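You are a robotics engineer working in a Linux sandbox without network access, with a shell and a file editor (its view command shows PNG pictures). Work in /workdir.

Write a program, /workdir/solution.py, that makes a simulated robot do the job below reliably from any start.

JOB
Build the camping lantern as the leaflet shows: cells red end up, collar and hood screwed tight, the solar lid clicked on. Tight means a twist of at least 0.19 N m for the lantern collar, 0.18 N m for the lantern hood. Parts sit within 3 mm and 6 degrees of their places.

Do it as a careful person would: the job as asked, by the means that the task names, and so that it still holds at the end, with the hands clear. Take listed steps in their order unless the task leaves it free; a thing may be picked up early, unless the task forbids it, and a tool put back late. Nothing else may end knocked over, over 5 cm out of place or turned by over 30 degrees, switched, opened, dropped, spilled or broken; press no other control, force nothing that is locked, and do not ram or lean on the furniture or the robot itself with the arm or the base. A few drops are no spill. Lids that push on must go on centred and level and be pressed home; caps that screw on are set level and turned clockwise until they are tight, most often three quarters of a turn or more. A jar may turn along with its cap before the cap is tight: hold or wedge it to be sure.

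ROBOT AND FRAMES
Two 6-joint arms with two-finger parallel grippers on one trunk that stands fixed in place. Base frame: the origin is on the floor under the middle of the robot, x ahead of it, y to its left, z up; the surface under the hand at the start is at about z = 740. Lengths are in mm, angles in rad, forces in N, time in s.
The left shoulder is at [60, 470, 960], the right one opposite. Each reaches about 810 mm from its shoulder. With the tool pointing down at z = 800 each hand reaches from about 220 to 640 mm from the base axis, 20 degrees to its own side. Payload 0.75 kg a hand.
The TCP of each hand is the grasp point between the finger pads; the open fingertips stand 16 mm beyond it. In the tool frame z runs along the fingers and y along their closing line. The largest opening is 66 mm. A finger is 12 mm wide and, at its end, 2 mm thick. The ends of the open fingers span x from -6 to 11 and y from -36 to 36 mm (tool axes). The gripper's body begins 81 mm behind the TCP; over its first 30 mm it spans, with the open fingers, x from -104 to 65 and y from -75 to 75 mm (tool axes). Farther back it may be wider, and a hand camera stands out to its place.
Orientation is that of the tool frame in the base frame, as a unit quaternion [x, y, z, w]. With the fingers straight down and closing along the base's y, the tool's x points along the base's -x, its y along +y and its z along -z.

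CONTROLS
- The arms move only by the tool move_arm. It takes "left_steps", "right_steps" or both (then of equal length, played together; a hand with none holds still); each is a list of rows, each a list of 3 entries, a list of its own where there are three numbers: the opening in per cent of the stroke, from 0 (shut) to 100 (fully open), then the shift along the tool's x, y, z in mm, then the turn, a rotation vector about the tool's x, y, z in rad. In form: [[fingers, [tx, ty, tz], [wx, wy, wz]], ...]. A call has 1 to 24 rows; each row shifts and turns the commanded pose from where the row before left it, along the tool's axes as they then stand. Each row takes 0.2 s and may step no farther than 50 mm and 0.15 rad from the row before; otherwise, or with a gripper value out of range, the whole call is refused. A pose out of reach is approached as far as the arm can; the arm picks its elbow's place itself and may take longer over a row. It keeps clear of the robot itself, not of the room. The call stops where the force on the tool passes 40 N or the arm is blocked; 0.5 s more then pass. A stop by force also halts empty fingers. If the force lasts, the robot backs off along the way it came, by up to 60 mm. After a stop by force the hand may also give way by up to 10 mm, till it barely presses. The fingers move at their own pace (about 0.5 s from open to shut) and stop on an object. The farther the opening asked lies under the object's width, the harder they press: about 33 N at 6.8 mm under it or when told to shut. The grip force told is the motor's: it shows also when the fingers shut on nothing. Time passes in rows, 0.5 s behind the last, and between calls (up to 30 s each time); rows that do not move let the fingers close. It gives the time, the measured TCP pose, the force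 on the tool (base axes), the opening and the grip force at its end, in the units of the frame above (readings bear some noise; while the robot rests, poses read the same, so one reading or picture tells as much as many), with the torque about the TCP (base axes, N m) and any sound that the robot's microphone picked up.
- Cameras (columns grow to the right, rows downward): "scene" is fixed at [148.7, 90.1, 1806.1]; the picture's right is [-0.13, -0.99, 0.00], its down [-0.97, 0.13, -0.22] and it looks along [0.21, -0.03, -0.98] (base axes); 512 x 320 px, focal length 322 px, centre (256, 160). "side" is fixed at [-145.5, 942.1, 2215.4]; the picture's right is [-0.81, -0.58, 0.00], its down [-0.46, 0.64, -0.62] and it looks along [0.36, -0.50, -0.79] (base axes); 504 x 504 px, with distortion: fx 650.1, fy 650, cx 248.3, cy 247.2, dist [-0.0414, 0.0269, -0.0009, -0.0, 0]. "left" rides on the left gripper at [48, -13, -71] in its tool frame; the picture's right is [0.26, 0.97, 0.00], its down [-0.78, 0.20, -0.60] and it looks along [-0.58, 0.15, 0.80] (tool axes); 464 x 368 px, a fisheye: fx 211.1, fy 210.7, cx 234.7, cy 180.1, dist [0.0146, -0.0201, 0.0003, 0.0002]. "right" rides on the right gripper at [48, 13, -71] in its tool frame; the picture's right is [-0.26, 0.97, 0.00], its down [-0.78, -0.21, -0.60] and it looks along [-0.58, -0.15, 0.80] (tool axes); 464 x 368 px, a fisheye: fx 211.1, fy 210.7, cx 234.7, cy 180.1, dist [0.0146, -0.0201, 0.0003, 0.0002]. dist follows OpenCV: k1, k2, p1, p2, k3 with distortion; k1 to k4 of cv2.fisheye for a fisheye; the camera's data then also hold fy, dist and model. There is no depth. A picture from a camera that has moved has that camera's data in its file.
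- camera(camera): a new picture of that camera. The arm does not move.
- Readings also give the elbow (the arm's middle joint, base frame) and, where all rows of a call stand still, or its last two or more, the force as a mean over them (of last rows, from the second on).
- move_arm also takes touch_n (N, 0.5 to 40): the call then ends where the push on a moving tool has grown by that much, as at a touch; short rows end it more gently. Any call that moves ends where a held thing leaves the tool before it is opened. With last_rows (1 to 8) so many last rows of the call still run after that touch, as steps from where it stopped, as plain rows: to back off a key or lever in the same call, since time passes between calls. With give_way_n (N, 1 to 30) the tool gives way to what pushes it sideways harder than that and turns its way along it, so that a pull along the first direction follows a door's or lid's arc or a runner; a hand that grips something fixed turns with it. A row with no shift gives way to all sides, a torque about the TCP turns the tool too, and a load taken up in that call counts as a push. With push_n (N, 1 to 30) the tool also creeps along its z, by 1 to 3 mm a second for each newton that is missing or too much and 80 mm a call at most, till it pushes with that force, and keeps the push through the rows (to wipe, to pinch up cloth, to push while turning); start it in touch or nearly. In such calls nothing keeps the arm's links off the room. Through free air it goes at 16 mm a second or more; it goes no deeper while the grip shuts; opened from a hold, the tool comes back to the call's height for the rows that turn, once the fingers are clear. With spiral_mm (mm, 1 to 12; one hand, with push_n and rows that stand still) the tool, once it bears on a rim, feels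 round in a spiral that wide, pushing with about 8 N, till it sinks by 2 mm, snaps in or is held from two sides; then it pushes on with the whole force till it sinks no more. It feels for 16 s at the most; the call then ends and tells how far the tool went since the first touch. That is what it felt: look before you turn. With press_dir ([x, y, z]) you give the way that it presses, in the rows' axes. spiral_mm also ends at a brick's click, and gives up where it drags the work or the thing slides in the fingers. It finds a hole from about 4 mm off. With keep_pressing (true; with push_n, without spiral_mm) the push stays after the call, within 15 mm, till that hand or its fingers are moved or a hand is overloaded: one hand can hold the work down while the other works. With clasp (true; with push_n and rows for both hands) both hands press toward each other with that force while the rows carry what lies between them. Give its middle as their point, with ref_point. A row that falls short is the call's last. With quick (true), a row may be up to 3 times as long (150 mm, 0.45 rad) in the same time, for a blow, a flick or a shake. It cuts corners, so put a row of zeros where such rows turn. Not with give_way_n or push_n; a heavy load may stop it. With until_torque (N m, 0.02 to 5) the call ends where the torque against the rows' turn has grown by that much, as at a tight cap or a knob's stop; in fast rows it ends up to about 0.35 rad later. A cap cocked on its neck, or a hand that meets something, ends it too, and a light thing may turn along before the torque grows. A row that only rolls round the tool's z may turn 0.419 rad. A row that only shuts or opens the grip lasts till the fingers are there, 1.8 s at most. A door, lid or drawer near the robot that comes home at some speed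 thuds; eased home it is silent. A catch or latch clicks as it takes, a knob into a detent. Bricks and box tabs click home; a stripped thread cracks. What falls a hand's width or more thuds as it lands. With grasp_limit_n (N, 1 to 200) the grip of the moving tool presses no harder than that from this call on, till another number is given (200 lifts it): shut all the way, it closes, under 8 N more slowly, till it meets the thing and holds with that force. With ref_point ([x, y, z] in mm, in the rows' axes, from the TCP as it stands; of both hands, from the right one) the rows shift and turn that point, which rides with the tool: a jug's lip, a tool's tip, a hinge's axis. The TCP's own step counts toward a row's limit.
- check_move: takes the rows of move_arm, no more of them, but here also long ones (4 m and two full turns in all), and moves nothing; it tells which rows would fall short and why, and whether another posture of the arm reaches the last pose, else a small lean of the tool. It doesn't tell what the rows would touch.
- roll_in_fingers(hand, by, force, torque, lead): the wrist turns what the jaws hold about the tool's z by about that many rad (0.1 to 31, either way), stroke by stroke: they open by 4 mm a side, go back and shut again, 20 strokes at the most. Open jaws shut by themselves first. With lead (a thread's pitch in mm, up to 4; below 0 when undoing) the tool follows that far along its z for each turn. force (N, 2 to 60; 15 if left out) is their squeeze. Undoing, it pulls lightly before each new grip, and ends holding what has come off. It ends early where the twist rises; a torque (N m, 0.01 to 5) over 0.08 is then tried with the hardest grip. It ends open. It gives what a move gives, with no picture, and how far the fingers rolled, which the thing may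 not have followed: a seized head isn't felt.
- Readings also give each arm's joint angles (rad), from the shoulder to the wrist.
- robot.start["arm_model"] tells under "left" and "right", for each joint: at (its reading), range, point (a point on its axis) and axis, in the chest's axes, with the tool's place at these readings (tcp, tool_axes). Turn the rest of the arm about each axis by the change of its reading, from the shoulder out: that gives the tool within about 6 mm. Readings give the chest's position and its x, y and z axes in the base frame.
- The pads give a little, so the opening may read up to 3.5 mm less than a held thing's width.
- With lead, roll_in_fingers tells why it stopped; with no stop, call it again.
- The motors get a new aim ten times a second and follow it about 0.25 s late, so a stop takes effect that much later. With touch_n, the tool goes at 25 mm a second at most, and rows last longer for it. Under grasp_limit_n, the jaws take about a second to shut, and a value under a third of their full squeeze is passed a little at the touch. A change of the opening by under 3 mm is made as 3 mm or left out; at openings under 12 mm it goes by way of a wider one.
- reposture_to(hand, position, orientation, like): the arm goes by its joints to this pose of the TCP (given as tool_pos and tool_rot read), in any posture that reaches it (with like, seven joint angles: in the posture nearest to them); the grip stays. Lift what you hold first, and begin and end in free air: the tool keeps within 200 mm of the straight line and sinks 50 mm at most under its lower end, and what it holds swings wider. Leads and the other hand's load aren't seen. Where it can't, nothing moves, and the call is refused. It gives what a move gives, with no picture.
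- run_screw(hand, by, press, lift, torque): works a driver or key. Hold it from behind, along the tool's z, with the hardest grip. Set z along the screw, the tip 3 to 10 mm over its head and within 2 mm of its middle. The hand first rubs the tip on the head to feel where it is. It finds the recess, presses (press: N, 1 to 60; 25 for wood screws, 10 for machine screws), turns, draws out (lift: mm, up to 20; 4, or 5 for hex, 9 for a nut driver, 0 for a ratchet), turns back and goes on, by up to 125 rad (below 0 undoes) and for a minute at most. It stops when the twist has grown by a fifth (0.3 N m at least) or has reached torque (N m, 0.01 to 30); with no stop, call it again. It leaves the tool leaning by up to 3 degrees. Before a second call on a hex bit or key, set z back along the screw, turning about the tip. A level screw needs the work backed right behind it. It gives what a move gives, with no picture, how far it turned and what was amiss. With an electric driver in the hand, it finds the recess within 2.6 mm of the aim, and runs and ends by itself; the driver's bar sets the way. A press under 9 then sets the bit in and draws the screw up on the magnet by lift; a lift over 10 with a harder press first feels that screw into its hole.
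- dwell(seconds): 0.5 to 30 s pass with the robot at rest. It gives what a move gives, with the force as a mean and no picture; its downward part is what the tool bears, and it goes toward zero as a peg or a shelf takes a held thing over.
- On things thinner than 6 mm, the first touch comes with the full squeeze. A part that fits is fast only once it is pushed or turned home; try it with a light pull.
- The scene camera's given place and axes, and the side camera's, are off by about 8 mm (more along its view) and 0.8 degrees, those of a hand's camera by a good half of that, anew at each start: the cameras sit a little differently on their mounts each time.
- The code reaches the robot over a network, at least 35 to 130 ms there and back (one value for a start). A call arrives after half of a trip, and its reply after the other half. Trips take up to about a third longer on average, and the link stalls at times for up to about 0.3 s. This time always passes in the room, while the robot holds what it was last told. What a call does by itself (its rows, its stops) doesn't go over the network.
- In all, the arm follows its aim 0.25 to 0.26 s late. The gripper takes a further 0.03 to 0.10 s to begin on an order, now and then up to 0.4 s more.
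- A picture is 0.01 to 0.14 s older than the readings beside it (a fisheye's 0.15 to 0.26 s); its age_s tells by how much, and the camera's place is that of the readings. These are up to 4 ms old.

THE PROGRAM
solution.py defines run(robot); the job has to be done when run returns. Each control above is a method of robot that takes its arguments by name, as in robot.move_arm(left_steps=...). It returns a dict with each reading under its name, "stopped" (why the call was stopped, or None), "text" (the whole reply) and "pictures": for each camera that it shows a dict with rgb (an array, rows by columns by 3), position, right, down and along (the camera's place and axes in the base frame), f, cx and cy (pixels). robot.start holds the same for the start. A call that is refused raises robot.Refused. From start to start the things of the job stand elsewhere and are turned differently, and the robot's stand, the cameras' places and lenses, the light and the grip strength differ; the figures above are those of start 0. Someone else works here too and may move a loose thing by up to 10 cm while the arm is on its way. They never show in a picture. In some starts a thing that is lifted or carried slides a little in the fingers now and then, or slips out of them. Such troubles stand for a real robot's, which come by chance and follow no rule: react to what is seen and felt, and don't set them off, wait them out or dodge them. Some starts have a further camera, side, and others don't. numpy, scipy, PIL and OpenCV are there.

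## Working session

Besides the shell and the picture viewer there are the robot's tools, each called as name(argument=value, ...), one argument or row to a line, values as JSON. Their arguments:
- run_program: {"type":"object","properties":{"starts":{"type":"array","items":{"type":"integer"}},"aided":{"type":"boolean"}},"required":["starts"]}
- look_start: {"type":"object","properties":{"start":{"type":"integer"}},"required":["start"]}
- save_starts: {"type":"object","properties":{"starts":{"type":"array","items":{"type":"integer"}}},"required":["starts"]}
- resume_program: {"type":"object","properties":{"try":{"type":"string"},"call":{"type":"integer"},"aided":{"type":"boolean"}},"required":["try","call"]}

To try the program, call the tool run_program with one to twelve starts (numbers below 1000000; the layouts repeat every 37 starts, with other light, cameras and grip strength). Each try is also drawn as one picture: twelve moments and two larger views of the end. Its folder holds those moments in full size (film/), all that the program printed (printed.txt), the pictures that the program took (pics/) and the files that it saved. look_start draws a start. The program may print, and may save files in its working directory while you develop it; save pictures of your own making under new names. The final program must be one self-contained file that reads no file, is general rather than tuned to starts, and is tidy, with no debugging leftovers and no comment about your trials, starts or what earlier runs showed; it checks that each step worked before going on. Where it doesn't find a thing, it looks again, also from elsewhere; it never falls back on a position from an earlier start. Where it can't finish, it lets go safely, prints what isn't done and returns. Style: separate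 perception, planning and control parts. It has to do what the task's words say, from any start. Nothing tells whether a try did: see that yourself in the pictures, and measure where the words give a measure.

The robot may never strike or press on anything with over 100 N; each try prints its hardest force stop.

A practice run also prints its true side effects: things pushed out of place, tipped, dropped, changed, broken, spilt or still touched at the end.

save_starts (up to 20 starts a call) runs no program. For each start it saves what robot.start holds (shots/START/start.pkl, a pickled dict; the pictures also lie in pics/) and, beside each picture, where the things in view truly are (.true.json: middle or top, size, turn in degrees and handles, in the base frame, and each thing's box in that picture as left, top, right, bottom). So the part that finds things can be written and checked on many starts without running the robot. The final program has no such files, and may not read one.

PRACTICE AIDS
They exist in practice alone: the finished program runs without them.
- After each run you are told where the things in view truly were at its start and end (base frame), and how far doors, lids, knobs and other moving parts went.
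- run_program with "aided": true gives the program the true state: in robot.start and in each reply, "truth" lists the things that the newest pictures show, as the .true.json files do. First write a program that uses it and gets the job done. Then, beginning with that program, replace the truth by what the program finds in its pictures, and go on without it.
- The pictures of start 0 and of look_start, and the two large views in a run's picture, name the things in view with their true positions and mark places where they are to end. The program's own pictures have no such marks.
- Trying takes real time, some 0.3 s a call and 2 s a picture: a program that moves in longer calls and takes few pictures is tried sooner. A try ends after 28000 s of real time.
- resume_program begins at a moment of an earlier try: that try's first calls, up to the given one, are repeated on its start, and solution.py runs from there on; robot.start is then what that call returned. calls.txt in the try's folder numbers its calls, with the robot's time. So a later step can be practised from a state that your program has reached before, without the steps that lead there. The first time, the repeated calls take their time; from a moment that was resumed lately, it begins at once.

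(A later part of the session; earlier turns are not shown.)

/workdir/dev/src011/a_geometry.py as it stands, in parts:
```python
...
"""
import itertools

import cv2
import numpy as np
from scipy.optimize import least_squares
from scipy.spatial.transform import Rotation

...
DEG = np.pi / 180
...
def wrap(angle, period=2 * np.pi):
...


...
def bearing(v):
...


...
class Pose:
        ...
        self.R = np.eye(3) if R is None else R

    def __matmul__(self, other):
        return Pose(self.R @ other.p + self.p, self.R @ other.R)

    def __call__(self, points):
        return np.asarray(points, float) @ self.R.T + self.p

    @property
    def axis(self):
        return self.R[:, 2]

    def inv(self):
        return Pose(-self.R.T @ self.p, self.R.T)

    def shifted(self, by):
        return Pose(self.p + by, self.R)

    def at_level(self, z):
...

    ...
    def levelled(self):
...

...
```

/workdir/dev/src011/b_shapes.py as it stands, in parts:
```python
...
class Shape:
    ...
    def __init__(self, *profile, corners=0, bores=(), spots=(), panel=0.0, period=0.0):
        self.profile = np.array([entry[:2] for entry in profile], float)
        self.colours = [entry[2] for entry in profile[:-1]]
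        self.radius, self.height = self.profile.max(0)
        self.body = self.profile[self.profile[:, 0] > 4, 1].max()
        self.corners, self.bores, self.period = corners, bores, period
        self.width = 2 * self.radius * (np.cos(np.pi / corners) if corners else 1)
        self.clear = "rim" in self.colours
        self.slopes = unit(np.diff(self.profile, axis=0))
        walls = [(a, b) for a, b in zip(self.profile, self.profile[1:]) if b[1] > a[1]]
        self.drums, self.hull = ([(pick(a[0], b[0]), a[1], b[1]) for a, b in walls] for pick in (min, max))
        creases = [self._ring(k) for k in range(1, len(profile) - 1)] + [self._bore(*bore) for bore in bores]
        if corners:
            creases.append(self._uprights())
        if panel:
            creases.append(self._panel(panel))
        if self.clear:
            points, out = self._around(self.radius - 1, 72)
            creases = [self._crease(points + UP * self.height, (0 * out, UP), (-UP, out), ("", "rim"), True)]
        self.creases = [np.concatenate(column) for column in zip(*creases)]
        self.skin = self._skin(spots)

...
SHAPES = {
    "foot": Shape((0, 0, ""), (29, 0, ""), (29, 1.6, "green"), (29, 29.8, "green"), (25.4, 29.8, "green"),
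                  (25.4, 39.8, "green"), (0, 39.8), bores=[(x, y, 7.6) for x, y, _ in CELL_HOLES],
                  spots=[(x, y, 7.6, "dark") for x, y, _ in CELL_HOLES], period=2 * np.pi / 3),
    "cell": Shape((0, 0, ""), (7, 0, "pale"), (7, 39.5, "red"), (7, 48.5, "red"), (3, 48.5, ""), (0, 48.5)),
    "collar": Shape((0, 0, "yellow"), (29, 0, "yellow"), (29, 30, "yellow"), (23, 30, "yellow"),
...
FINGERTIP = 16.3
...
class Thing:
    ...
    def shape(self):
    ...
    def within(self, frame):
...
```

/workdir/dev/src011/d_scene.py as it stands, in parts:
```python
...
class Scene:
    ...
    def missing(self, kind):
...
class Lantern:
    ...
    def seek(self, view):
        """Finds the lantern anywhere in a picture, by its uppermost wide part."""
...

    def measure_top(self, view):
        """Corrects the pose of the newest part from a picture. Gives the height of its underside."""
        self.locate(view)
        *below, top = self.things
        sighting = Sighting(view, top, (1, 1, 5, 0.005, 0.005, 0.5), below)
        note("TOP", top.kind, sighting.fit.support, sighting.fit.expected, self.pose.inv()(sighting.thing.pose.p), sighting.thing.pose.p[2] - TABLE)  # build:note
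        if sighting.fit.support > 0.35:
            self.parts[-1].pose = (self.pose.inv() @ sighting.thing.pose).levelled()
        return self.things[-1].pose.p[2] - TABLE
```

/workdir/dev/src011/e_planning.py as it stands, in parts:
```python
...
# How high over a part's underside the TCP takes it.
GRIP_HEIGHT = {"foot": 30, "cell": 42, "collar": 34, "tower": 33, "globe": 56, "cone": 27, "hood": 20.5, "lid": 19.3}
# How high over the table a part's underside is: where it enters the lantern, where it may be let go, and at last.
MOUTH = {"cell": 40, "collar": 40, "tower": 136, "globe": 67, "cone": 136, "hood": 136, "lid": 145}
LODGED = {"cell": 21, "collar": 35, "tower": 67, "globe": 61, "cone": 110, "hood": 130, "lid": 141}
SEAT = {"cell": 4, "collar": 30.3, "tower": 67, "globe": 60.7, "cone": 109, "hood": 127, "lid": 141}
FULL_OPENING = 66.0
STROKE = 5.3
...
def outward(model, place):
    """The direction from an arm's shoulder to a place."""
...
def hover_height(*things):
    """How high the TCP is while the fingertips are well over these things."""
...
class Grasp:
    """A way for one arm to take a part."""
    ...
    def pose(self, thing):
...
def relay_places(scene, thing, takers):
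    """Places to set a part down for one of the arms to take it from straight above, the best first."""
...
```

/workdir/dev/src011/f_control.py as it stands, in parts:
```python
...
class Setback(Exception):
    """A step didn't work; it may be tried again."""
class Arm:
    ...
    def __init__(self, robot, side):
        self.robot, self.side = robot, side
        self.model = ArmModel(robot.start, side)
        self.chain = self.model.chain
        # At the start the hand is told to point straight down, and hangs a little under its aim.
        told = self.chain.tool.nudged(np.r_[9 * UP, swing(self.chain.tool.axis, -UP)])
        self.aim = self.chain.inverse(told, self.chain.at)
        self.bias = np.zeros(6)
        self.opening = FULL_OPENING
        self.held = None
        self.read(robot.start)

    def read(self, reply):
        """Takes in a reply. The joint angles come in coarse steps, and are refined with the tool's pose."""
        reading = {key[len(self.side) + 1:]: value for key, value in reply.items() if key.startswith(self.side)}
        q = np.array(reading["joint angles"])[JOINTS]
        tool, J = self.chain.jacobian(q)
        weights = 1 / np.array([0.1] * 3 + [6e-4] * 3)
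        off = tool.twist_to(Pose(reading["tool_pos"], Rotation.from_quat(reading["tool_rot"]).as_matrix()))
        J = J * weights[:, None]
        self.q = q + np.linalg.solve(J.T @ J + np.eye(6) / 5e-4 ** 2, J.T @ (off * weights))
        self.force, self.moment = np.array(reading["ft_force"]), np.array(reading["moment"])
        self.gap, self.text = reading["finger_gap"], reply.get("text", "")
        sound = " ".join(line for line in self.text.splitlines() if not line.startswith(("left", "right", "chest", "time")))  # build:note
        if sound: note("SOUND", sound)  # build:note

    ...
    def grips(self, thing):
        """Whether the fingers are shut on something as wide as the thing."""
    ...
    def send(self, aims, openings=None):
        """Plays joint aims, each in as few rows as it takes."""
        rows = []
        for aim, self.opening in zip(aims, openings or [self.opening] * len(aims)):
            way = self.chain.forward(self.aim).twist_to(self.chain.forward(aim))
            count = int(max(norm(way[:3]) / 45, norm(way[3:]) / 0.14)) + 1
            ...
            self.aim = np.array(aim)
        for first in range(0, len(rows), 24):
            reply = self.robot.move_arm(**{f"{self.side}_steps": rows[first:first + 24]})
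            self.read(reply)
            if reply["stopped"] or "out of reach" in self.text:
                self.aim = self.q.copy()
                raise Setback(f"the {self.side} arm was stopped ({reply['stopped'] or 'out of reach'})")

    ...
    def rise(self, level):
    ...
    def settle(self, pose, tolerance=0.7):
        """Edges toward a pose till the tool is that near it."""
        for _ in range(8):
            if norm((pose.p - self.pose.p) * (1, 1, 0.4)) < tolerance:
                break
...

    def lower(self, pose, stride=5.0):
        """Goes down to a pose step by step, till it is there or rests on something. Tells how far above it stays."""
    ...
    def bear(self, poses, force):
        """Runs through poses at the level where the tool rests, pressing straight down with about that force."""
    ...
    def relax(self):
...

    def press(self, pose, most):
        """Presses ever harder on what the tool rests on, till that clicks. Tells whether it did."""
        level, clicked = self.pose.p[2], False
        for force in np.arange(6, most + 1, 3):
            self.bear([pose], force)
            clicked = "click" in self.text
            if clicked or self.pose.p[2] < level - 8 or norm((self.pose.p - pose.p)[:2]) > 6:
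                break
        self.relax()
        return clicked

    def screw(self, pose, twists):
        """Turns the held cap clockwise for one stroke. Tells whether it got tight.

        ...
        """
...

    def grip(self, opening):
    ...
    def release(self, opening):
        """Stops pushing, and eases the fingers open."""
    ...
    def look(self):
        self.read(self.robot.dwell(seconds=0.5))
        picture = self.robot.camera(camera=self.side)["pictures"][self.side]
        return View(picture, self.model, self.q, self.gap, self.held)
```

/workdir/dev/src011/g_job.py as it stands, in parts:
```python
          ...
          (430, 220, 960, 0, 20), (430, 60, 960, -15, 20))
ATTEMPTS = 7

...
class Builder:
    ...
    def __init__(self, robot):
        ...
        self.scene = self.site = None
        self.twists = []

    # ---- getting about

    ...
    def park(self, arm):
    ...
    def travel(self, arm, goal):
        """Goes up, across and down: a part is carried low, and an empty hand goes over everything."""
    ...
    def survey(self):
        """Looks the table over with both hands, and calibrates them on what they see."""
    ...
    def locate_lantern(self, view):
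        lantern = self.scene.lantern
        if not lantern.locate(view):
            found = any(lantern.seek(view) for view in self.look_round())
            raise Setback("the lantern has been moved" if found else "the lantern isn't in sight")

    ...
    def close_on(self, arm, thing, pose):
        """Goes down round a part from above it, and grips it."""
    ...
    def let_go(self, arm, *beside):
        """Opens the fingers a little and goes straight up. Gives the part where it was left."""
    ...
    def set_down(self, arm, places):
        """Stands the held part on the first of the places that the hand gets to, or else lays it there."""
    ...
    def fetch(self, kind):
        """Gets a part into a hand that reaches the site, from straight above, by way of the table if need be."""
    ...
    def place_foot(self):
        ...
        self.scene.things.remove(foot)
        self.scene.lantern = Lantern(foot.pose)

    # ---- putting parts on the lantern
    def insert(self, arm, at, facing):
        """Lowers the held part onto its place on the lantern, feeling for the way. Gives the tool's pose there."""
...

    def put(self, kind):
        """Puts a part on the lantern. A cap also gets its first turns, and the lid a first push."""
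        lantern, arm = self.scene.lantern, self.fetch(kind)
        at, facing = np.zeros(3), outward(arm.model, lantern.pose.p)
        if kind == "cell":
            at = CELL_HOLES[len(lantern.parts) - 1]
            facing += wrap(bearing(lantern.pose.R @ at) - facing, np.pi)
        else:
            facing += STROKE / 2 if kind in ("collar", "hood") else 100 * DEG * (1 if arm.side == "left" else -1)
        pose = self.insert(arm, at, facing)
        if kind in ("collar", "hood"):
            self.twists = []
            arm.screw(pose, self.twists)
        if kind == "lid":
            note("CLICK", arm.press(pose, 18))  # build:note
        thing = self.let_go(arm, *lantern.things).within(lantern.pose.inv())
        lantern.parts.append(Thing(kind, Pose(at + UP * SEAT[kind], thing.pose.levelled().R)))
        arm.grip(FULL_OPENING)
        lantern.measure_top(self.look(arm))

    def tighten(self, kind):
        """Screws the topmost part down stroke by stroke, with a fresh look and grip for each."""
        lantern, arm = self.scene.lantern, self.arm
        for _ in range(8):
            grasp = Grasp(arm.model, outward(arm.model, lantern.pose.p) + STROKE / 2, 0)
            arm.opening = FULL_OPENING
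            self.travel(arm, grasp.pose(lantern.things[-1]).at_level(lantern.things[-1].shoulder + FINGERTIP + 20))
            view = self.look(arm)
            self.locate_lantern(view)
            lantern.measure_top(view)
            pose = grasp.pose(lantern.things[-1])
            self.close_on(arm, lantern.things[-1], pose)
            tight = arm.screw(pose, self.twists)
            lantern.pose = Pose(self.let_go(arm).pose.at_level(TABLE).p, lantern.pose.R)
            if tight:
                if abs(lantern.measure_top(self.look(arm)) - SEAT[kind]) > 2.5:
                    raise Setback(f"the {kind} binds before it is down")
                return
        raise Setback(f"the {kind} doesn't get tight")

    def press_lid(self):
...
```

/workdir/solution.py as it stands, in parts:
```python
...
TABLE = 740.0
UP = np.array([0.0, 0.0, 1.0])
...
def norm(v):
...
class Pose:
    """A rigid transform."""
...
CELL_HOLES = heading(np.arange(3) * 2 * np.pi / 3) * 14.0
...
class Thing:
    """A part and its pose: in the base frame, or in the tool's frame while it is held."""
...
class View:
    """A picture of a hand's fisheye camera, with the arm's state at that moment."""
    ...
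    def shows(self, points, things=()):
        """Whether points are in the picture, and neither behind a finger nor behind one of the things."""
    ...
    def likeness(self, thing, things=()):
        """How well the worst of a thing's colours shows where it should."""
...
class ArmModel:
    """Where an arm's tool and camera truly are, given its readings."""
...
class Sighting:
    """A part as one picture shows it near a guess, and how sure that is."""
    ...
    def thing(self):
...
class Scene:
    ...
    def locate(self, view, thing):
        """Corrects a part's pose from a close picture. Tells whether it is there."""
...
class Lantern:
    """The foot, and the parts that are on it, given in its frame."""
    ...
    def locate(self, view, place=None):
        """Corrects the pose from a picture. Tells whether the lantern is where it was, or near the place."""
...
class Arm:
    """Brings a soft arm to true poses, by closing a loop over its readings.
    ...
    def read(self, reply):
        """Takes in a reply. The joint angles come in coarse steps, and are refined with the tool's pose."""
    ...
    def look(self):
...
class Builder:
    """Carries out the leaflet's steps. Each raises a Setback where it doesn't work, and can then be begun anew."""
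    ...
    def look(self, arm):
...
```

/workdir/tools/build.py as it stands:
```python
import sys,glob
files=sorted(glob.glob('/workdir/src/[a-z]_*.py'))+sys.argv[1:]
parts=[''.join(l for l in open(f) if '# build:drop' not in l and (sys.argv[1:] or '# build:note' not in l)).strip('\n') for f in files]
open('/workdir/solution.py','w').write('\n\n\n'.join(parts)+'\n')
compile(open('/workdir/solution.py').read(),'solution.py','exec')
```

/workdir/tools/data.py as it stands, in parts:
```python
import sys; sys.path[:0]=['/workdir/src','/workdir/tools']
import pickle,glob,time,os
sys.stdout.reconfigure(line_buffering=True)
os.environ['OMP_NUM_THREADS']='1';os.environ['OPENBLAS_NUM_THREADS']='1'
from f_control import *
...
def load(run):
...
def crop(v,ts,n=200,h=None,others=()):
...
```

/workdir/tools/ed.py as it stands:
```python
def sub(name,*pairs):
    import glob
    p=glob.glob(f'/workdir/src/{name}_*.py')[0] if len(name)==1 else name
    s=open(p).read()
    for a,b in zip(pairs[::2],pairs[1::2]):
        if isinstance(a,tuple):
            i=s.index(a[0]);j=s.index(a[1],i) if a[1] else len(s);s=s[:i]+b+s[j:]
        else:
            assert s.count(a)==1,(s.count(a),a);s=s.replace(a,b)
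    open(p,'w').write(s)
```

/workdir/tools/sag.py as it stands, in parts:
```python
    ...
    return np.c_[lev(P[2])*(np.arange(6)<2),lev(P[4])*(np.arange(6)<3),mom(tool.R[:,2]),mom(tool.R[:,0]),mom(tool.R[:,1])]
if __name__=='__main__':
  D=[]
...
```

```bash
cd /workdir && cat > tools/replay.py <<'E'
"""replay.py run...: replays a run offline and saves snapshots (before each look's use) to runs/RUN/snap.pkl"""
import sys,os,pickle,types,copy,time
os.environ['OMP_NUM_THREADS']='1';os.environ['OPENBLAS_NUM_THREADS']='1'
sys.path[:0]=['/workdir/tools']
from data import load
import numpy as np
def pack(t): return None if t is None else (t.kind,t.pose.p.copy(),t.pose.R.copy())
def replay(run):
    st,log=load(run)
    M=types.ModuleType('sol');exec(compile(open(f'/workdir/runs/{run}/solution.py').read(),'sol','exec'),M.__dict__)
    M.note=lambda *a:None
    class R:
        start=st;k=0
        class Refused(Exception):pass
        def __getattr__(s,n):
            def call(**kw):
                name,k0,o=log[R.k];R.k+=1
                assert name==n,(R.k,name,n)
                return o
            return call
    B=[];init=M.Builder.__init__
    M.Builder.__init__=lambda s,r:(init(s,r),B.append(s))[0]
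    snaps=[];look=M.Arm.look
    def mylook(a):
        v=look(a);sc=B[0].scene
        snaps.append(dict(k=R.k,side=a.side,errors=a.model.errors.copy(),mount=(a.model.mount.p,a.model.mount.R),balance=a.model.balance,q=a.q,gap=a.gap,held=pack(a.held),
            things=sc and [pack(t) for t in sc.things],lantern=sc and sc.lantern and ((sc.lantern.pose.p,sc.lantern.pose.R),[pack(t) for t in sc.lantern.parts])))
        return v
    M.Arm.look=mylook
    try: M._run(R())
    except Exception as e: print('ended',R.k,len(log),repr(e)[:200])
    pickle.dump(snaps,open(f'/workdir/runs/{run}/snap.pkl','wb'))
if __name__=='__main__':
    for r in sys.argv[1:]: t=time.time();replay(r);print(r,time.time()-t)
E
(python3 tools/replay.py 011_start35 011_start7 & python3 tools/replay.py 011_start13; wait)
cat >> tools/data.py <<'E'
def snaps(run):
    """Views with the program's belief at that time: v.k, v.things, v.lantern, v.truth"""
    st,log=load(run);out=[]
    un=lambda t:t and Thing(t[0],Pose(t[1],t[2]))
    for s in pickle.load(open(f'/workdir/runs/{run}/snap.pkl','rb')):
        if s['things'] is None: continue
        m=ArmModel(st,s['side']);m.errors=s['errors'];m.mount=Pose(*s['mount']);m.balance=s['balance']
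        pic=log[s['k']-1][2]['pictures'][s['side']]
        v=View(pic,m,s['q'],s['gap'],un(s['held']));v.k=s['k'];v.file=pic['file'];v.things=[un(t) for t in s['things']];v.lantern=None
        if s['lantern']: v.lantern=Lantern(Pose(*s['lantern'][0]));v.lantern.parts=[un(t) for t in s['lantern'][1]]
        v.truth=log[s['k']-2][2].get('truth');out.append(v)
    return out
E
cat > dev/rec.py <<'E'
import pickle, traceback
class Recorder:
    def __init__(s, robot):
        s.robot, s.start, s.Refused, s.log = robot, robot.start, robot.Refused, []
    def __getattr__(s, name):
        def call(**kw):
            o = getattr(s.robot, name)(**kw)
            s.log.append((name, kw, {**o, 'pictures': {c: {k: v for k, v in p.items() if k != 'rgb'} for c, p in o.get('pictures', {}).items()}})); return o
        return call
_run, _look, _init = run, Arm.look, Builder.__init__
REC, SNAPS, BUILDERS = None, [], []
Builder.__init__ = lambda s, r: (_init(s, r), BUILDERS.append(s))[0]
def _pack(t): return None if t is None else (t.kind, t.pose.p.copy(), t.pose.R.copy())
def _mylook(a):
    v = _look(a); sc = BUILDERS[-1].scene
    SNAPS.append(dict(k=len(REC.log), side=a.side, errors=a.model.errors.copy(), mount=(a.model.mount.p, a.model.mount.R), balance=a.model.balance, q=a.q, gap=a.gap, held=_pack(a.held),
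        things=sc and [_pack(t) for t in sc.things], lantern=sc and sc.lantern and ((sc.lantern.pose.p, sc.lantern.pose.R), [_pack(t) for t in sc.lantern.parts])))
    return v
Arm.look = _mylook
def note(*a):
    REC.notes.append((len(REC.log), ' '.join(str(np.round(x, 2)) if isinstance(x, (np.ndarray, float, np.floating)) else str(x) for x in a)))
def run(robot):
    global REC
    np.set_printoptions(suppress=True, linewidth=200)
    REC = r = Recorder(robot); r.notes = []
    try:
        _run(r)
    except Exception:
        print(traceback.format_exc()[-900:])
    finally:
        pickle.dump((dict(robot.start), r.log), open('log.pkl', 'wb'))
        pickle.dump(SNAPS, open('snap.pkl', 'wb'))
        open('notes.txt', 'w').write(''.join(f'{k} {t}\n' for k, t in r.notes))
E
cat > tools/top1.py <<'E'
from data import *
from e_planning import SEAT
ORDER=["foot","cell","cell","cell","collar","tower","globe","cone","hood","lid"]
ims=[]
for run in sys.argv[1:]:
    n=0
    for v in snaps(run):
        L=v.lantern
        if not L or len(L.parts)==n or v.held or norm((v.tool.p-L.pose.p)[:2])>60: continue
        n=len(L.parts);L.locate(v)
        *below,top=L.things
        s=Sighting(v,top,(1,1,5,.005,.005,.5),below)
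        txt='%s %d %-6s sup %.2f like %.2f shows %.2f z %.1f'%(run[4:],v.k,top.kind,s.fit.support,v.likeness(s.thing,below),v.shows(s.thing.points,below).mean(),s.thing.pose.p[2]-TABLE)
        ims.append(crop(v,[s.thing],150,others=below))
        if n<10:
            k=ORDER[n];nx=Thing(k,L.pose@Pose((CELL_HOLES[n-1] if k=='cell' else 0)+UP*SEAT[k]))
            s=Sighting(v,nx,(1,1,5,.005,.005,.5),L.things)
            txt+=' || absent %-6s sup %.2f like %.2f z %.1f'%(k,s.fit.support,v.likeness(s.thing,L.things),s.thing.pose.p[2]-TABLE)
        print(txt)
cv2.imwrite('/workdir/pics/m.png',np.vstack([np.hstack(ims[i:i+9]) for i in range(0,len(ims)-8,9)]))
E
cd tools && python3 top1.py 011_start35 011_start7 011_start13
```

```text
011_start13 39.464123487472534
011_start35 42.39459419250488
011_start7 42.35642218589783
start35 182 cell   sup 0.68 like 1.00 shows 0.31 z 0.3 || absent cell   sup 0.04 like 0.00 z 15.1
start35 220 cell   sup 0.52 like 1.00 shows 0.31 z 0.4 || absent cell   sup 0.08 like 0.00 z 15.5
start35 302 cell   sup 0.68 like 1.00 shows 0.31 z 1.1 || absent collar sup 0.00 like 0.02 z 30.2
start35 353 collar sup 0.99 like 1.00 shows 0.84 z 33.3 || absent tower  sup 0.13 like 0.00 z 66.6
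start35 471 tower  sup 0.81 like 1.00 shows 0.82 z 67.9 || absent globe  sup 0.10 like 0.08 z 50.9
start35 557 globe  sup 1.00 like 0.46 shows 0.97 z 60.8 || absent cone   sup 0.65 like 0.67 z 102.1
start35 601 cone   sup 0.86 like 1.00 shows 0.97 z 108.5 || absent hood   sup 0.10 like 0.97 z 124.8
start35 682 hood   sup 0.89 like 1.00 shows 0.99 z 129.0 || absent lid    sup 0.12 like 0.04 z 147.1
start35 851 lid    sup 0.76 like 1.00 shows 0.76 z 141.4
start7 176 cell   sup 0.57 like 1.00 shows 0.38 z 2.8 || absent cell   sup 0.05 like 0.00 z 7.3
start7 223 cell   sup 0.57 like 1.00 shows 0.31 z 2.3 || absent cell   sup 0.06 like 0.00 z 14.2
start7 268 cell   sup 0.65 like 1.00 shows 0.31 z 1.3 || absent collar sup 0.00 like 0.03 z 30.5
start7 313 collar sup 1.00 like 1.00 shows 0.84 z 35.3 || absent tower  sup 0.08 like 0.02 z 68.3
start7 425 tower  sup 0.71 like 1.00 shows 0.80 z 67.9 || absent globe  sup 0.08 like 0.07 z 54.1
start7 473 globe  sup 1.00 like 0.50 shows 0.95 z 60.9 || absent cone   sup 0.77 like 0.67 z 102.3
start7 510 cone   sup 0.96 like 1.00 shows 0.97 z 108.3 || absent hood   sup 0.07 like 1.00 z 126.1
start7 557 hood   sup 0.91 like 1.00 shows 0.99 z 129.4 || absent lid    sup 0.07 like 0.04 z 147.8
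start7 771 lid    sup 0.90 like 1.00 shows 0.76 z 142.5
start13 145 foot   sup 0.95 like 0.97 shows 0.84 z 0.0 || absent cell   sup 0.00 like 0.00 z 4.0
start13 184 cell   sup 0.54 like 1.00 shows 0.38 z 2.4 || absent cell   sup 0.09 like 0.00 z 13.1
start13 222 cell   sup 0.58 like 1.00 shows 0.31 z 0.2 || absent cell   sup 0.04 like 0.00 z 14.5
start13 268 cell   sup 0.52 like 1.00 shows 0.38 z 3.1 || absent collar sup 0.09 like 0.07 z 25.4
start13 316 collar sup 1.00 like 1.00 shows 0.84 z 33.2 || absent tower  sup 0.16 like 0.00 z 66.9
start13 449 tower  sup 0.84 like 1.00 shows 0.84 z 67.1 || absent globe  sup 0.12 like 0.42 z 51.1
start13 494 globe  sup 0.83 like 0.54 shows 0.97 z 61.5 || absent cone   sup 0.46 like 0.69 z 102.8
start13 537 cone   sup 0.56 like 1.00 shows 0.96 z 109.7 || absent hood   sup 0.03 like 0.93 z 127.1
start13 587 hood   sup 0.79 like 1.00 shows 0.99 z 129.2 || absent lid    sup 0.10 like 0.00 z 153.0
start13 764 lid    sup 0.71 like 1.00 shows 0.76 z 141.9
```

View /workdir/pics/m.png

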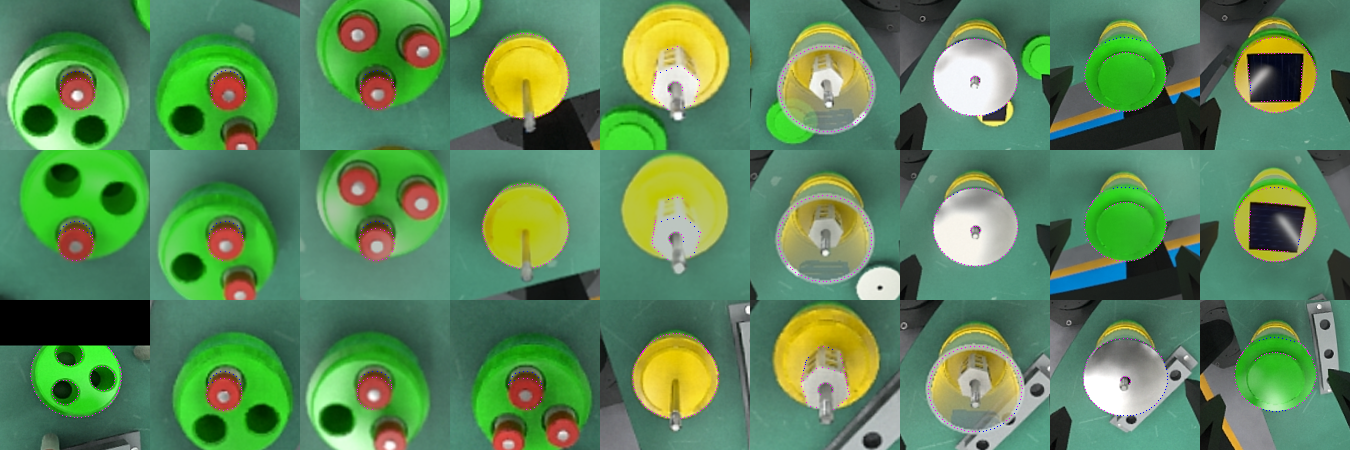

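```bash
cd /workdir/tools && cat > /tmp/e1.py <<'E'
from ed import sub
sub('e', '"hood": 20.5, "lid": 19.3}', '"hood": 23, "lid": 19.3}',
 '"hood": 130, "lid": 141}', '"hood": 130, "lid": 142}')
sub('d', ('    def measure_top', None), '''    def measure_top(self, view):
        """Corrects the pose of the newest part from a picture. Gives the height of its underside, or nan."""
        *below, top = self.things
        sighting = Sighting(view, top, (1, 1, 5, 0.005, 0.005, 0.5), below)
        note("TOP", top.kind, sighting.fit.support, sighting.fit.expected, self.pose.inv()(sighting.thing.pose.p), sighting.thing.pose.p[2] - TABLE)  # build:note
        if sighting.fit.support < 0.3:
            return np.nan
        self.parts[-1].pose = (self.pose.inv() @ sighting.thing.pose).levelled()
        return self.parts[-1].pose.p[2]
''')
sub('f', '''        self.held = None
        self.read(robot.start)''', '''        self.held, self.clicked = None, False
        self.read(robot.start)''',
 ('        self.gap, self.text =', '    @property'), '''        self.gap = reading["finger_gap"]
        self.listen(reply)

    def listen(self, reply):
        self.clicked |= any(sound in str(reply.get("heard")) for sound in ("snap", "click"))
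        if reply.get("heard") or reply.get("stopped"): note("SOUND", reply.get("heard"), reply.get("stopped"))  # build:note

''',
 '"out of reach" in self.text', '"out of reach" in reply["text"]',
 '(1, 1, 0.4)) < tolerance', '(1, 1, 0.6)) < tolerance',
 ('    def press(self', '    def screw('), '''    def press(self, pose, most):
        """Presses ever harder on what the tool rests on, till that clicks."""
        level = self.pose.p[2]
        for force in np.arange(6, most + 1, 3):
            if self.clicked or self.pose.p[2] < level - 5 or norm((self.pose.p - pose.p)[:2]) > 6:
                break
            self.bear([pose], force)
        self.relax()

''',
 '''        picture = self.robot.camera(camera=self.side)["pictures"][self.side]
        return View(picture, self.model''', '''        reply = self.robot.camera(camera=self.side)
        self.listen(reply)
        return View(reply["pictures"][self.side], self.model''')
sub('g', 'ATTEMPTS = 7', '''ORDER = ("foot", "cell", "cell", "cell", "collar", "tower", "globe", "cone", "hood", "lid")
CAPS = ("collar", "hood")
ATTEMPTS = 8''',
 '''        self.twists = []

    # ---- getting about''', '''        self.done = 0
        self.twists = []

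    # ---- getting about''',
 '''        if not lantern.locate(view):
            found''', '''        if not (lantern.locate(view) or lantern.seek(view)):
            found''',
 '''        self.scene.lantern = Lantern(foot.pose)
''', '''        self.scene.lantern, self.done = Lantern(foot.pose), 1
''',
 ('    def put(self', None), '''    def put(self, kind):
        """Puts a part on the lantern. A cap also gets its first turns, and the lid a first push."""
        lantern, arm = self.scene.lantern, self.fetch(kind)
        at, facing = np.zeros(3), outward(arm.model, lantern.pose.p)
        if kind == "cell":
            at = CELL_HOLES[len(lantern.parts) - 1]
            facing += wrap(bearing(lantern.pose.R @ at) - facing, np.pi)
        else:
            facing += STROKE / 2 if kind in CAPS else 100 * DEG * (1 if arm.side == "left" else -1)
        arm.clicked, self.twists = False, []
        pose = self.insert(arm, at, facing)
        if kind in CAPS:
            arm.screw(pose, self.twists)
        if kind == "lid":
            arm.press(pose, 18)
        turn = (lantern.pose.inv() @ arm.pose @ arm.held.pose).levelled().R
        lantern.parts.append(Thing(kind, Pose(at + UP * SEAT[kind], turn)))
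        self.let_go(arm, *lantern.things)

    def inspect(self, arm, facing):
        """Looks at the newest part from above. Gives its height, and the tool's pose for gripping it."""
        lantern, grasp = self.scene.lantern, Grasp(arm.model, facing, 0)
        kind, doubt = lantern.parts[-1].kind, lantern.parts[-1].shape.depth_doubt
        arm.opening = FULL_OPENING
        for extra in (0, 30):
            self.travel(arm, grasp.pose(lantern.things[-1]).at_level(hover_height(*lantern.things) + extra))
            view = self.look(arm)
            self.locate_lantern(view)
            height = lantern.measure_top(view)
            if height > SEAT[kind] - doubt:
                return height, grasp.pose(lantern.things[-1])
        self.scene.lost.add(lantern.parts.pop().kind)
        raise Setback(f"the {kind} isn't on the lantern")

    def take_back(self, arm, pose, reason):
        """Lifts the newest part off again, to begin anew with it."""
        lantern = self.scene.lantern
        self.close_on(arm, lantern.things[-1], pose)
        lantern.parts.pop()
        raise Setback(f"the {arm.held.kind} {reason}")

    def tighten(self, arm, kind):
        """Screws the newest part down stroke by stroke, with a fresh look and grip for each."""
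        lantern, tight = self.scene.lantern, False
        for _ in range(9):
            height, pose = self.inspect(arm, outward(arm.model, lantern.pose.p) + STROKE / 2 * (not tight))
            if tight and height > SEAT[kind] + 2:
                raise Setback(f"the {kind} binds before it is down")
            if tight:
                return
            if height > LODGED[kind] + 3:
                self.take_back(arm, pose, "sits on the rim")
            self.close_on(arm, lantern.things[-1], pose)
            tight = arm.screw(pose, self.twists)
            lantern.pose = Pose(self.let_go(arm).pose.at_level(TABLE).p, lantern.pose.R)
        raise Setback(f"the {kind} doesn't get tight")

    def press_lid(self, arm, pose):
        """Pushes the lid home with the tips of the shut fingers."""
        lid = self.scene.lantern.things[-1]
        pose = pose.at_level(lid.shoulder + FINGERTIP)
        arm.grip(0)
        arm.settle(pose.shifted(UP * 6))
        arm.lower(pose.shifted(-UP * 4), 3)
        arm.press(pose, 30)
        arm.rise(hover_height(lid))

    def secure(self, kind):
        """Sees to it that the newest part is down in its place, and tight or clicked on where it has to be."""
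        arm = self.arm
        if kind in CAPS:
            self.tighten(arm, kind)
        else:
            height, pose = self.inspect(arm, bearing(-arm.pose.R[:, 0]))
            if height > LODGED[kind] + SHAPES[kind].depth_doubt:
                self.take_back(arm, pose, "isn't down")
            if kind == "lid" and not arm.clicked:
                self.press_lid(arm, pose)
            if kind == "lid" and not arm.clicked:
                raise Setback("the lid doesn't click")
        top = self.scene.lantern.parts[-1]
        top.pose = top.pose.at_level(SEAT[kind])
        self.done += 1

    # ---- the whole job, and its setbacks

    def step(self):
        if not self.scene:
            self.survey()
        elif not self.scene.lantern:
            self.place_foot()
        elif len(self.scene.lantern.parts) > self.done:
            self.secure(ORDER[self.done])
        else:
            self.put(ORDER[self.done])

    def recover(self):
        """Gets the working hand clear, keeping hold of a loose part."""
        arm = self.arm
        if arm.held and not (arm.grips(arm.held) and self.scene.missing(arm.held.kind)):
            self.scene.lost.add(arm.held.kind)
            arm.held = None
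        if not arm.held:
            arm.release(min(arm.gap + 8, FULL_OPENING))
        arm.rise(min(arm.pose.p[2] + 30, max(arm.pose.p[2], TABLE + 200)))

    def build(self):
        """Goes through the steps. Gives the setback that ended the job early, if any."""
        setbacks = []
        while self.done < len(ORDER):
            try:
                self.step()
            except Setback as setback:
                note("SETBACK", setback)  # build:note
                setbacks.append(self.done)
                with suppress(Setback):
                    self.recover()
                if setbacks.count(self.done) >= ATTEMPTS:
                    return setback
        return None

    def withdraw(self):
        """Sets down what is still held, and takes the hands away."""
        arm = self.arm
        if arm.held:
            with suppress(Setback):
                self.set_down(arm, relay_places(self.scene, arm.held.within(arm.pose), [arm.model]))
        with suppress(Setback):
            self.park(arm)


def run(robot):
    builder = Builder(robot)
    setback = builder.build()
    builder.withdraw()
    if setback:
        print(f"Stopped, as {setback}. Not done: {', '.join(ORDER[builder.done:])}.")
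    else:
        print("The lantern is built: collar and hood felt tight, and the lid clicked.")
''')
sub('a','import itertools\n','import itertools\nfrom contextlib import suppress\n','from scipy.optimize import least_squares\n','')
sub('b','''        self.clear = "rim" in self.colours
''','''        self.clear = "rim" in self.colours
        self.depth_doubt = 100 / self.radius
''')
sub('f','''            reply = self.robot.move_arm(**{f"{self.side}_steps": rows[first:first + 24]})
''','''            try:
                reply = self.robot.move_arm(**{f"{self.side}_steps": rows[first:first + 24]})
            except self.robot.Refused as refusal:
                raise Setback(f"a move was refused ({refusal})") from refusal
''')
E
python3 /tmp/e1.py 2>&1 || PYTHONPATH=. python3 /tmp/e1.py; cd .. && grep -n least_squares src/*; python3 tools/build.py dev/rec.py; python3 tools/lay.py | head -40 | cut -c1-200
```

```text
Traceback (most recent call last):
  File "/tmp/e1.py", line 1, in <module>
    from ed import sub
ModuleNotFoundError: No module named 'ed'
0 ['side'] towe(297,344,0) cell(396,352,4) cell(602,178,0) cell(569,252,0) coll(458,212,0) foot(426,98,0) glob(372,-134,0) hood(485,-124,0) cone(633,-249,0) lid(382,-266,0)
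1 ['side'] towe(586,91,0) cell(289,288,0) cell(567,276,0) cell(383,230,4) coll(314,205,0) foot(500,-6,0) glob(447,140,0) hood(409,-126,0) cone(406,-217,0) lid(333,37,0)
2 ['side'] towe(484,173,0) cell(476,419,0) cell(492,346,0) cell(569,-88,0) coll(595,91,0) foot(443,63,0) glob(383,-116,0) hood(494,-15,0) cone(649,-260,0) lid(368,-209,0)
3 ['side'] towe(438,137,0) cell(360,183,0) cell(436,181,0) cell(496,114,0) coll(517,180,0) foot(500,390,0) glob(461,21,0) hood(497,-267,0) cone(553,-108,0) lid(613,51,0)
4 ['side'] towe(335,196,0) cell(497,214,0) cell(499,16,0) cell(512,-18,0) coll(502,-184,0) foot(410,-19,0) glob(409,-137,0) hood(593,-195,0) leaf(782,-171,0) cone(489,-358,0) lid(371,-306,0)
5 ['side'] towe(464,163,0) cell(294,346,0) cell(440,277,0) cell(535,164,0) coll(508,296,0) foot(382,-12,0) glob(496,-42,0) hood(401,-204,0) cone(386,-93,0) lid(503,-149,0)
6 ['side'] towe(467,393,0) cell(619,351,0) cell(383,251,0) cell(335,342,0) coll(354,171,0) foot(497,117,0) glob(584,47,0) hood(448,-34,0) cone(565,-137,0) plug(551,596,-1,T90) lid(478,-160,0)
7 ['side'] towe(569,255,0) cell(307,411,0) cell(383,325,4) cell(456,226,0) coll(465,368,0) foot(377,99,0) glob(364,-147,0) hood(503,167,0) leaf(740,194,0) cone(431,-46,0) plug(501,646,-1,T90) lid(526,
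8 ['side'] towe(355,44,0) cell(368,314,0) cell(433,325,4) cell(557,-35,0) coll(454,-21,0) foot(547,-109,0) glob(546,261,0) hood(390,-136,0) cone(352,-38,0) lid(544,46,0)
9 ['side'] towe(523,10,0) cell(435,353,0) cell(395,-15,0) cell(463,-41,0) coll(391,-79,0) foot(316,93,0) glob(299,-41,0) hood(543,-213,0) leaf(729,25,0) cone(445,-176,0) lid(384,-296,0)
10 ['side'] towe(499,265,0) cell(550,351,0) cell(556,289,0) cell(551,169,0) coll(565,-4,0) foot(463,91,0) glob(446,-42,0) hood(350,-93,0) cone(488,-177,0) lid(605,-164,0)
11 ['side'] towe(467,109,0) cell(548,270,0) cell(383,275,4) cell(540,115,0) coll(507,190,0) foot(286,219,0) glob(551,8,0) hood(372,-63,0) cone(325,-222,0) lid(320,72,0)
12 ['side'] towe(411,469,0) cell(460,366,0) cell(299,383,0) cell(354,71,0) coll(427,162,0) foot(363,-190,0) glob(440,-104,0) hood(434,-18,0) leaf(645,83,0) cone(317,-39,0) lid(497,-208,0)
13 ['side'] towe(505,-15,0) cell(296,70,0) cell(355,-26,0) cell(422,-135,0) coll(535,-253,0) foot(474,86,0) glob(496,-145,0) hood(297,-332,0) leaf(728,-276,0) cone(481,-414,0) plug(501,296,-1,T90) lid
14 ['side'] towe(287,293,0) cell(443,230,0) cell(475,99,0) cell(512,19,0) coll(448,-170,0) foot(476,-42,0) glob(432,-325,0) hood(386,-39,0) cone(636,-278,0) lid(310,-167,0)
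15 ['side'] towe(565,134,0) cell(473,349,0) cell(524,231,0) cell(468,172,0) coll(476,66,0) foot(363,83,0) glob(543,-73,0) hood(459,-155,0) leaf(724,89,0) cone(320,-223,0) lid(315,-86,0)
16 ['side'] towe(443,245,0) cell(477,373,0) cell(445,413,0) cell(532,106,0) coll(417,104,0) foot(645,-200,0) glob(475,-104,0) hood(304,-38,0) leaf(704,99,0) cone(482,-261,0) lid(374,-177,0)
17 ['side'] towe(449,374,0) cell(404,455,0) cell(515,144,0) cell(474,128,0) coll(543,218,0) foot(402,57,0) glob(510,-140,0) hood(504,31,0) leaf(732,66,0) cone(376,-43,0) lid(339,-172,0)
18 ['side'] towe(388,63,0) cell(386,282,0) cell(335,111,0) cell(477,71,0) coll(316,-88,0) foot(307,31,0) glob(440,-128,0) hood(553,-167,0) cone(527,-9,0) lid(311,-321,0)
19 ['side'] towe(344,-50,0) cell(297,186,0) cell(355,155,0) cell(384,38,0) coll(565,110,0) foot(536,-9,0) glob(626,-250,0) hood(489,-122,0) leaf(724,24,0) cone(314,-233,0) plug(501,496,-1,T90) lid(321
20 ['side'] towe(379,93,0) cell(571,401,0) cell(460,290,0) cell(483,97,0) coll(506,168,0) foot(360,288,0) glob(560,309,0) hood(418,-180,0) cone(554,-143,0) plug(551,646,-1,T90) lid(591,76,0)
21 ['side'] towe(377,-15,0) cell(422,316,0) cell(510,241,0) cell(356,104,0) coll(334,-89,0) foot(464,-104,0) glob(504,38,0) hood(562,-63,0) leaf(721,-102,0) cone(387,-186,0) lid(476,-361,0)
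22 ['side'] towe(487,42,0) cell(300,180,0) cell(428,82,0) cell(363,24,0) coll(395,-165,0) foot(484,-148,0) glob(479,-274,0) hood(480,-37,0) leaf(713,63,0) cone(310,-172,0) plug(501,496,-1,T90) lid(334
23 ['side'] towe(545,288,0) cell(473,384,0) cell(483,275,4) cell(528,155,0) coll(509,33,0) foot(417,65,0) glob(620,-8,0) hood(589,-185,0) cone(665,168,0) plug(601,596,-1,T90) lid(453,-62,0)
24 ['side'] towe(454,160,0) cell(263,143,0) cell(306,-34,0) cell(387,-56,0) coll(430,-346,0) foot(454,0,0) glob(426,-465,0) hood(477,-163,0) leaf(689,-128,0) cone(330,-153,0) plug(451,346,-1,T90) lid(
25 ['side'] towe(570,163,0) cell(332,208,0) cell(383,275,4) cell(403,50,0) coll(503,112,0) foot(472,200,0) glob(383,-122,0) hood(339,129,0) cone(456,-256,0) lid(453,-15,0)
26 ['side'] towe(505,214,0) cell(599,227,0) cell(433,125,4) cell(423,8,0) coll(493,-112,0) foot(613,97,0) glob(439,-409,0) hood(490,-199,0) cone(360,-198,0) lid(394,-304,0)
27 ['side'] towe(432,228,0) cell(486,277,0) cell(516,204,0) cell(587,114,0) coll(420,128,0) foot(311,-111,0) glob(529,52,0) hood(514,-80,0) cone(356,9,0) lid(349,-234,0)
28 ['side'] towe(345,206,0) cell(290,416,0) cell(292,227,0) cell(383,280,4) coll(489,269,0) foot(436,-84,0) glob(563,88,0) hood(644,-219,0) leaf(716,69,0) cone(442,44,0) lid(396,-218,0)
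29 ['side'] towe(511,54,0) cell(407,388,0) cell(383,275,4) cell(311,165,0) coll(334,-6,0) foot(444,30,0) glob(416,-172,0) hood(313,87,0) cone(569,-218,0) lid(335,-260,0)
30 ['side'] towe(384,49,0) cell(414,306,0) cell(383,175,4) cell(393,-38,0) coll(477,-60,0) foot(458,62,0) glob(454,-300,0) hood(422,-206,0) cone(575,-260,0) lid(327,-206,0)
31 ['side'] towe(415,117,0) cell(387,335,-3,T90) cell(569,189,0) cell(452,113,0) coll(566,11,0) foot(426,43,0) glob(380,-253,0) hood(455,-95,0) cone(367,-156,0) lid(617,-280,0)
32 ['side'] torc(390,-615,-15,T85) towe(354,-24,0) cell(334,209,0) cell(496,196,0) cell(449,114,0) coll(438,-78,0) foot(413,-213,0) glob(577,147,0) hood(509,-220,0) cone(602,-224,0) lid(472,32,0)
33 ['side'] towe(331,34,0) cell(571,148,0) cell(326,127,0) cell(348,-40,0) coll(431,-193,0) foot(457,-58,0) glob(316,-143,0) hood(311,-235,0) cone(541,-161,0) lid(549,-475,0)
34 ['side'] towe(606,145,0) cell(478,315,0) cell(485,98,4) cell(599,-13,0) coll(603,55,0) foot(463,-149,0) glob(420,-14,0) hood(559,-247,0) cone(586,-119,0) lid(595,-376,0)
35 ['side'] towe(426,100,0) cell(664,411,0) cell(312,238,0) cell(473,80,0) coll(335,127,0) foot(499,167,0) glob(544,22,0) hood(376,22,0) leaf(713,81,0) cone(466,-73,0) plug(501,646,-1,T90) lid(378,-79
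36 ['side'] towe(588,251,0) cell(392,392,0) cell(487,259,0) cell(520,227,0) coll(389,12,0) foot(528,51,0) glob(564,149,0) hood(429,-145,0) cone(499,-50,0) lid(595,-56,0)
{'lantern foot': {(58.0, 58.0, 40.0)}, 'lantern cell': {(14.0, 14.0, 50.0)}, 'lamp tower': {(18.0, 21.0, 40.0)}, 'lantern globe': {(54.0, 53.0, 60.0)}, 'mirror cone': {(55.0, 52.0, 18.0)}, 'lantern co
```

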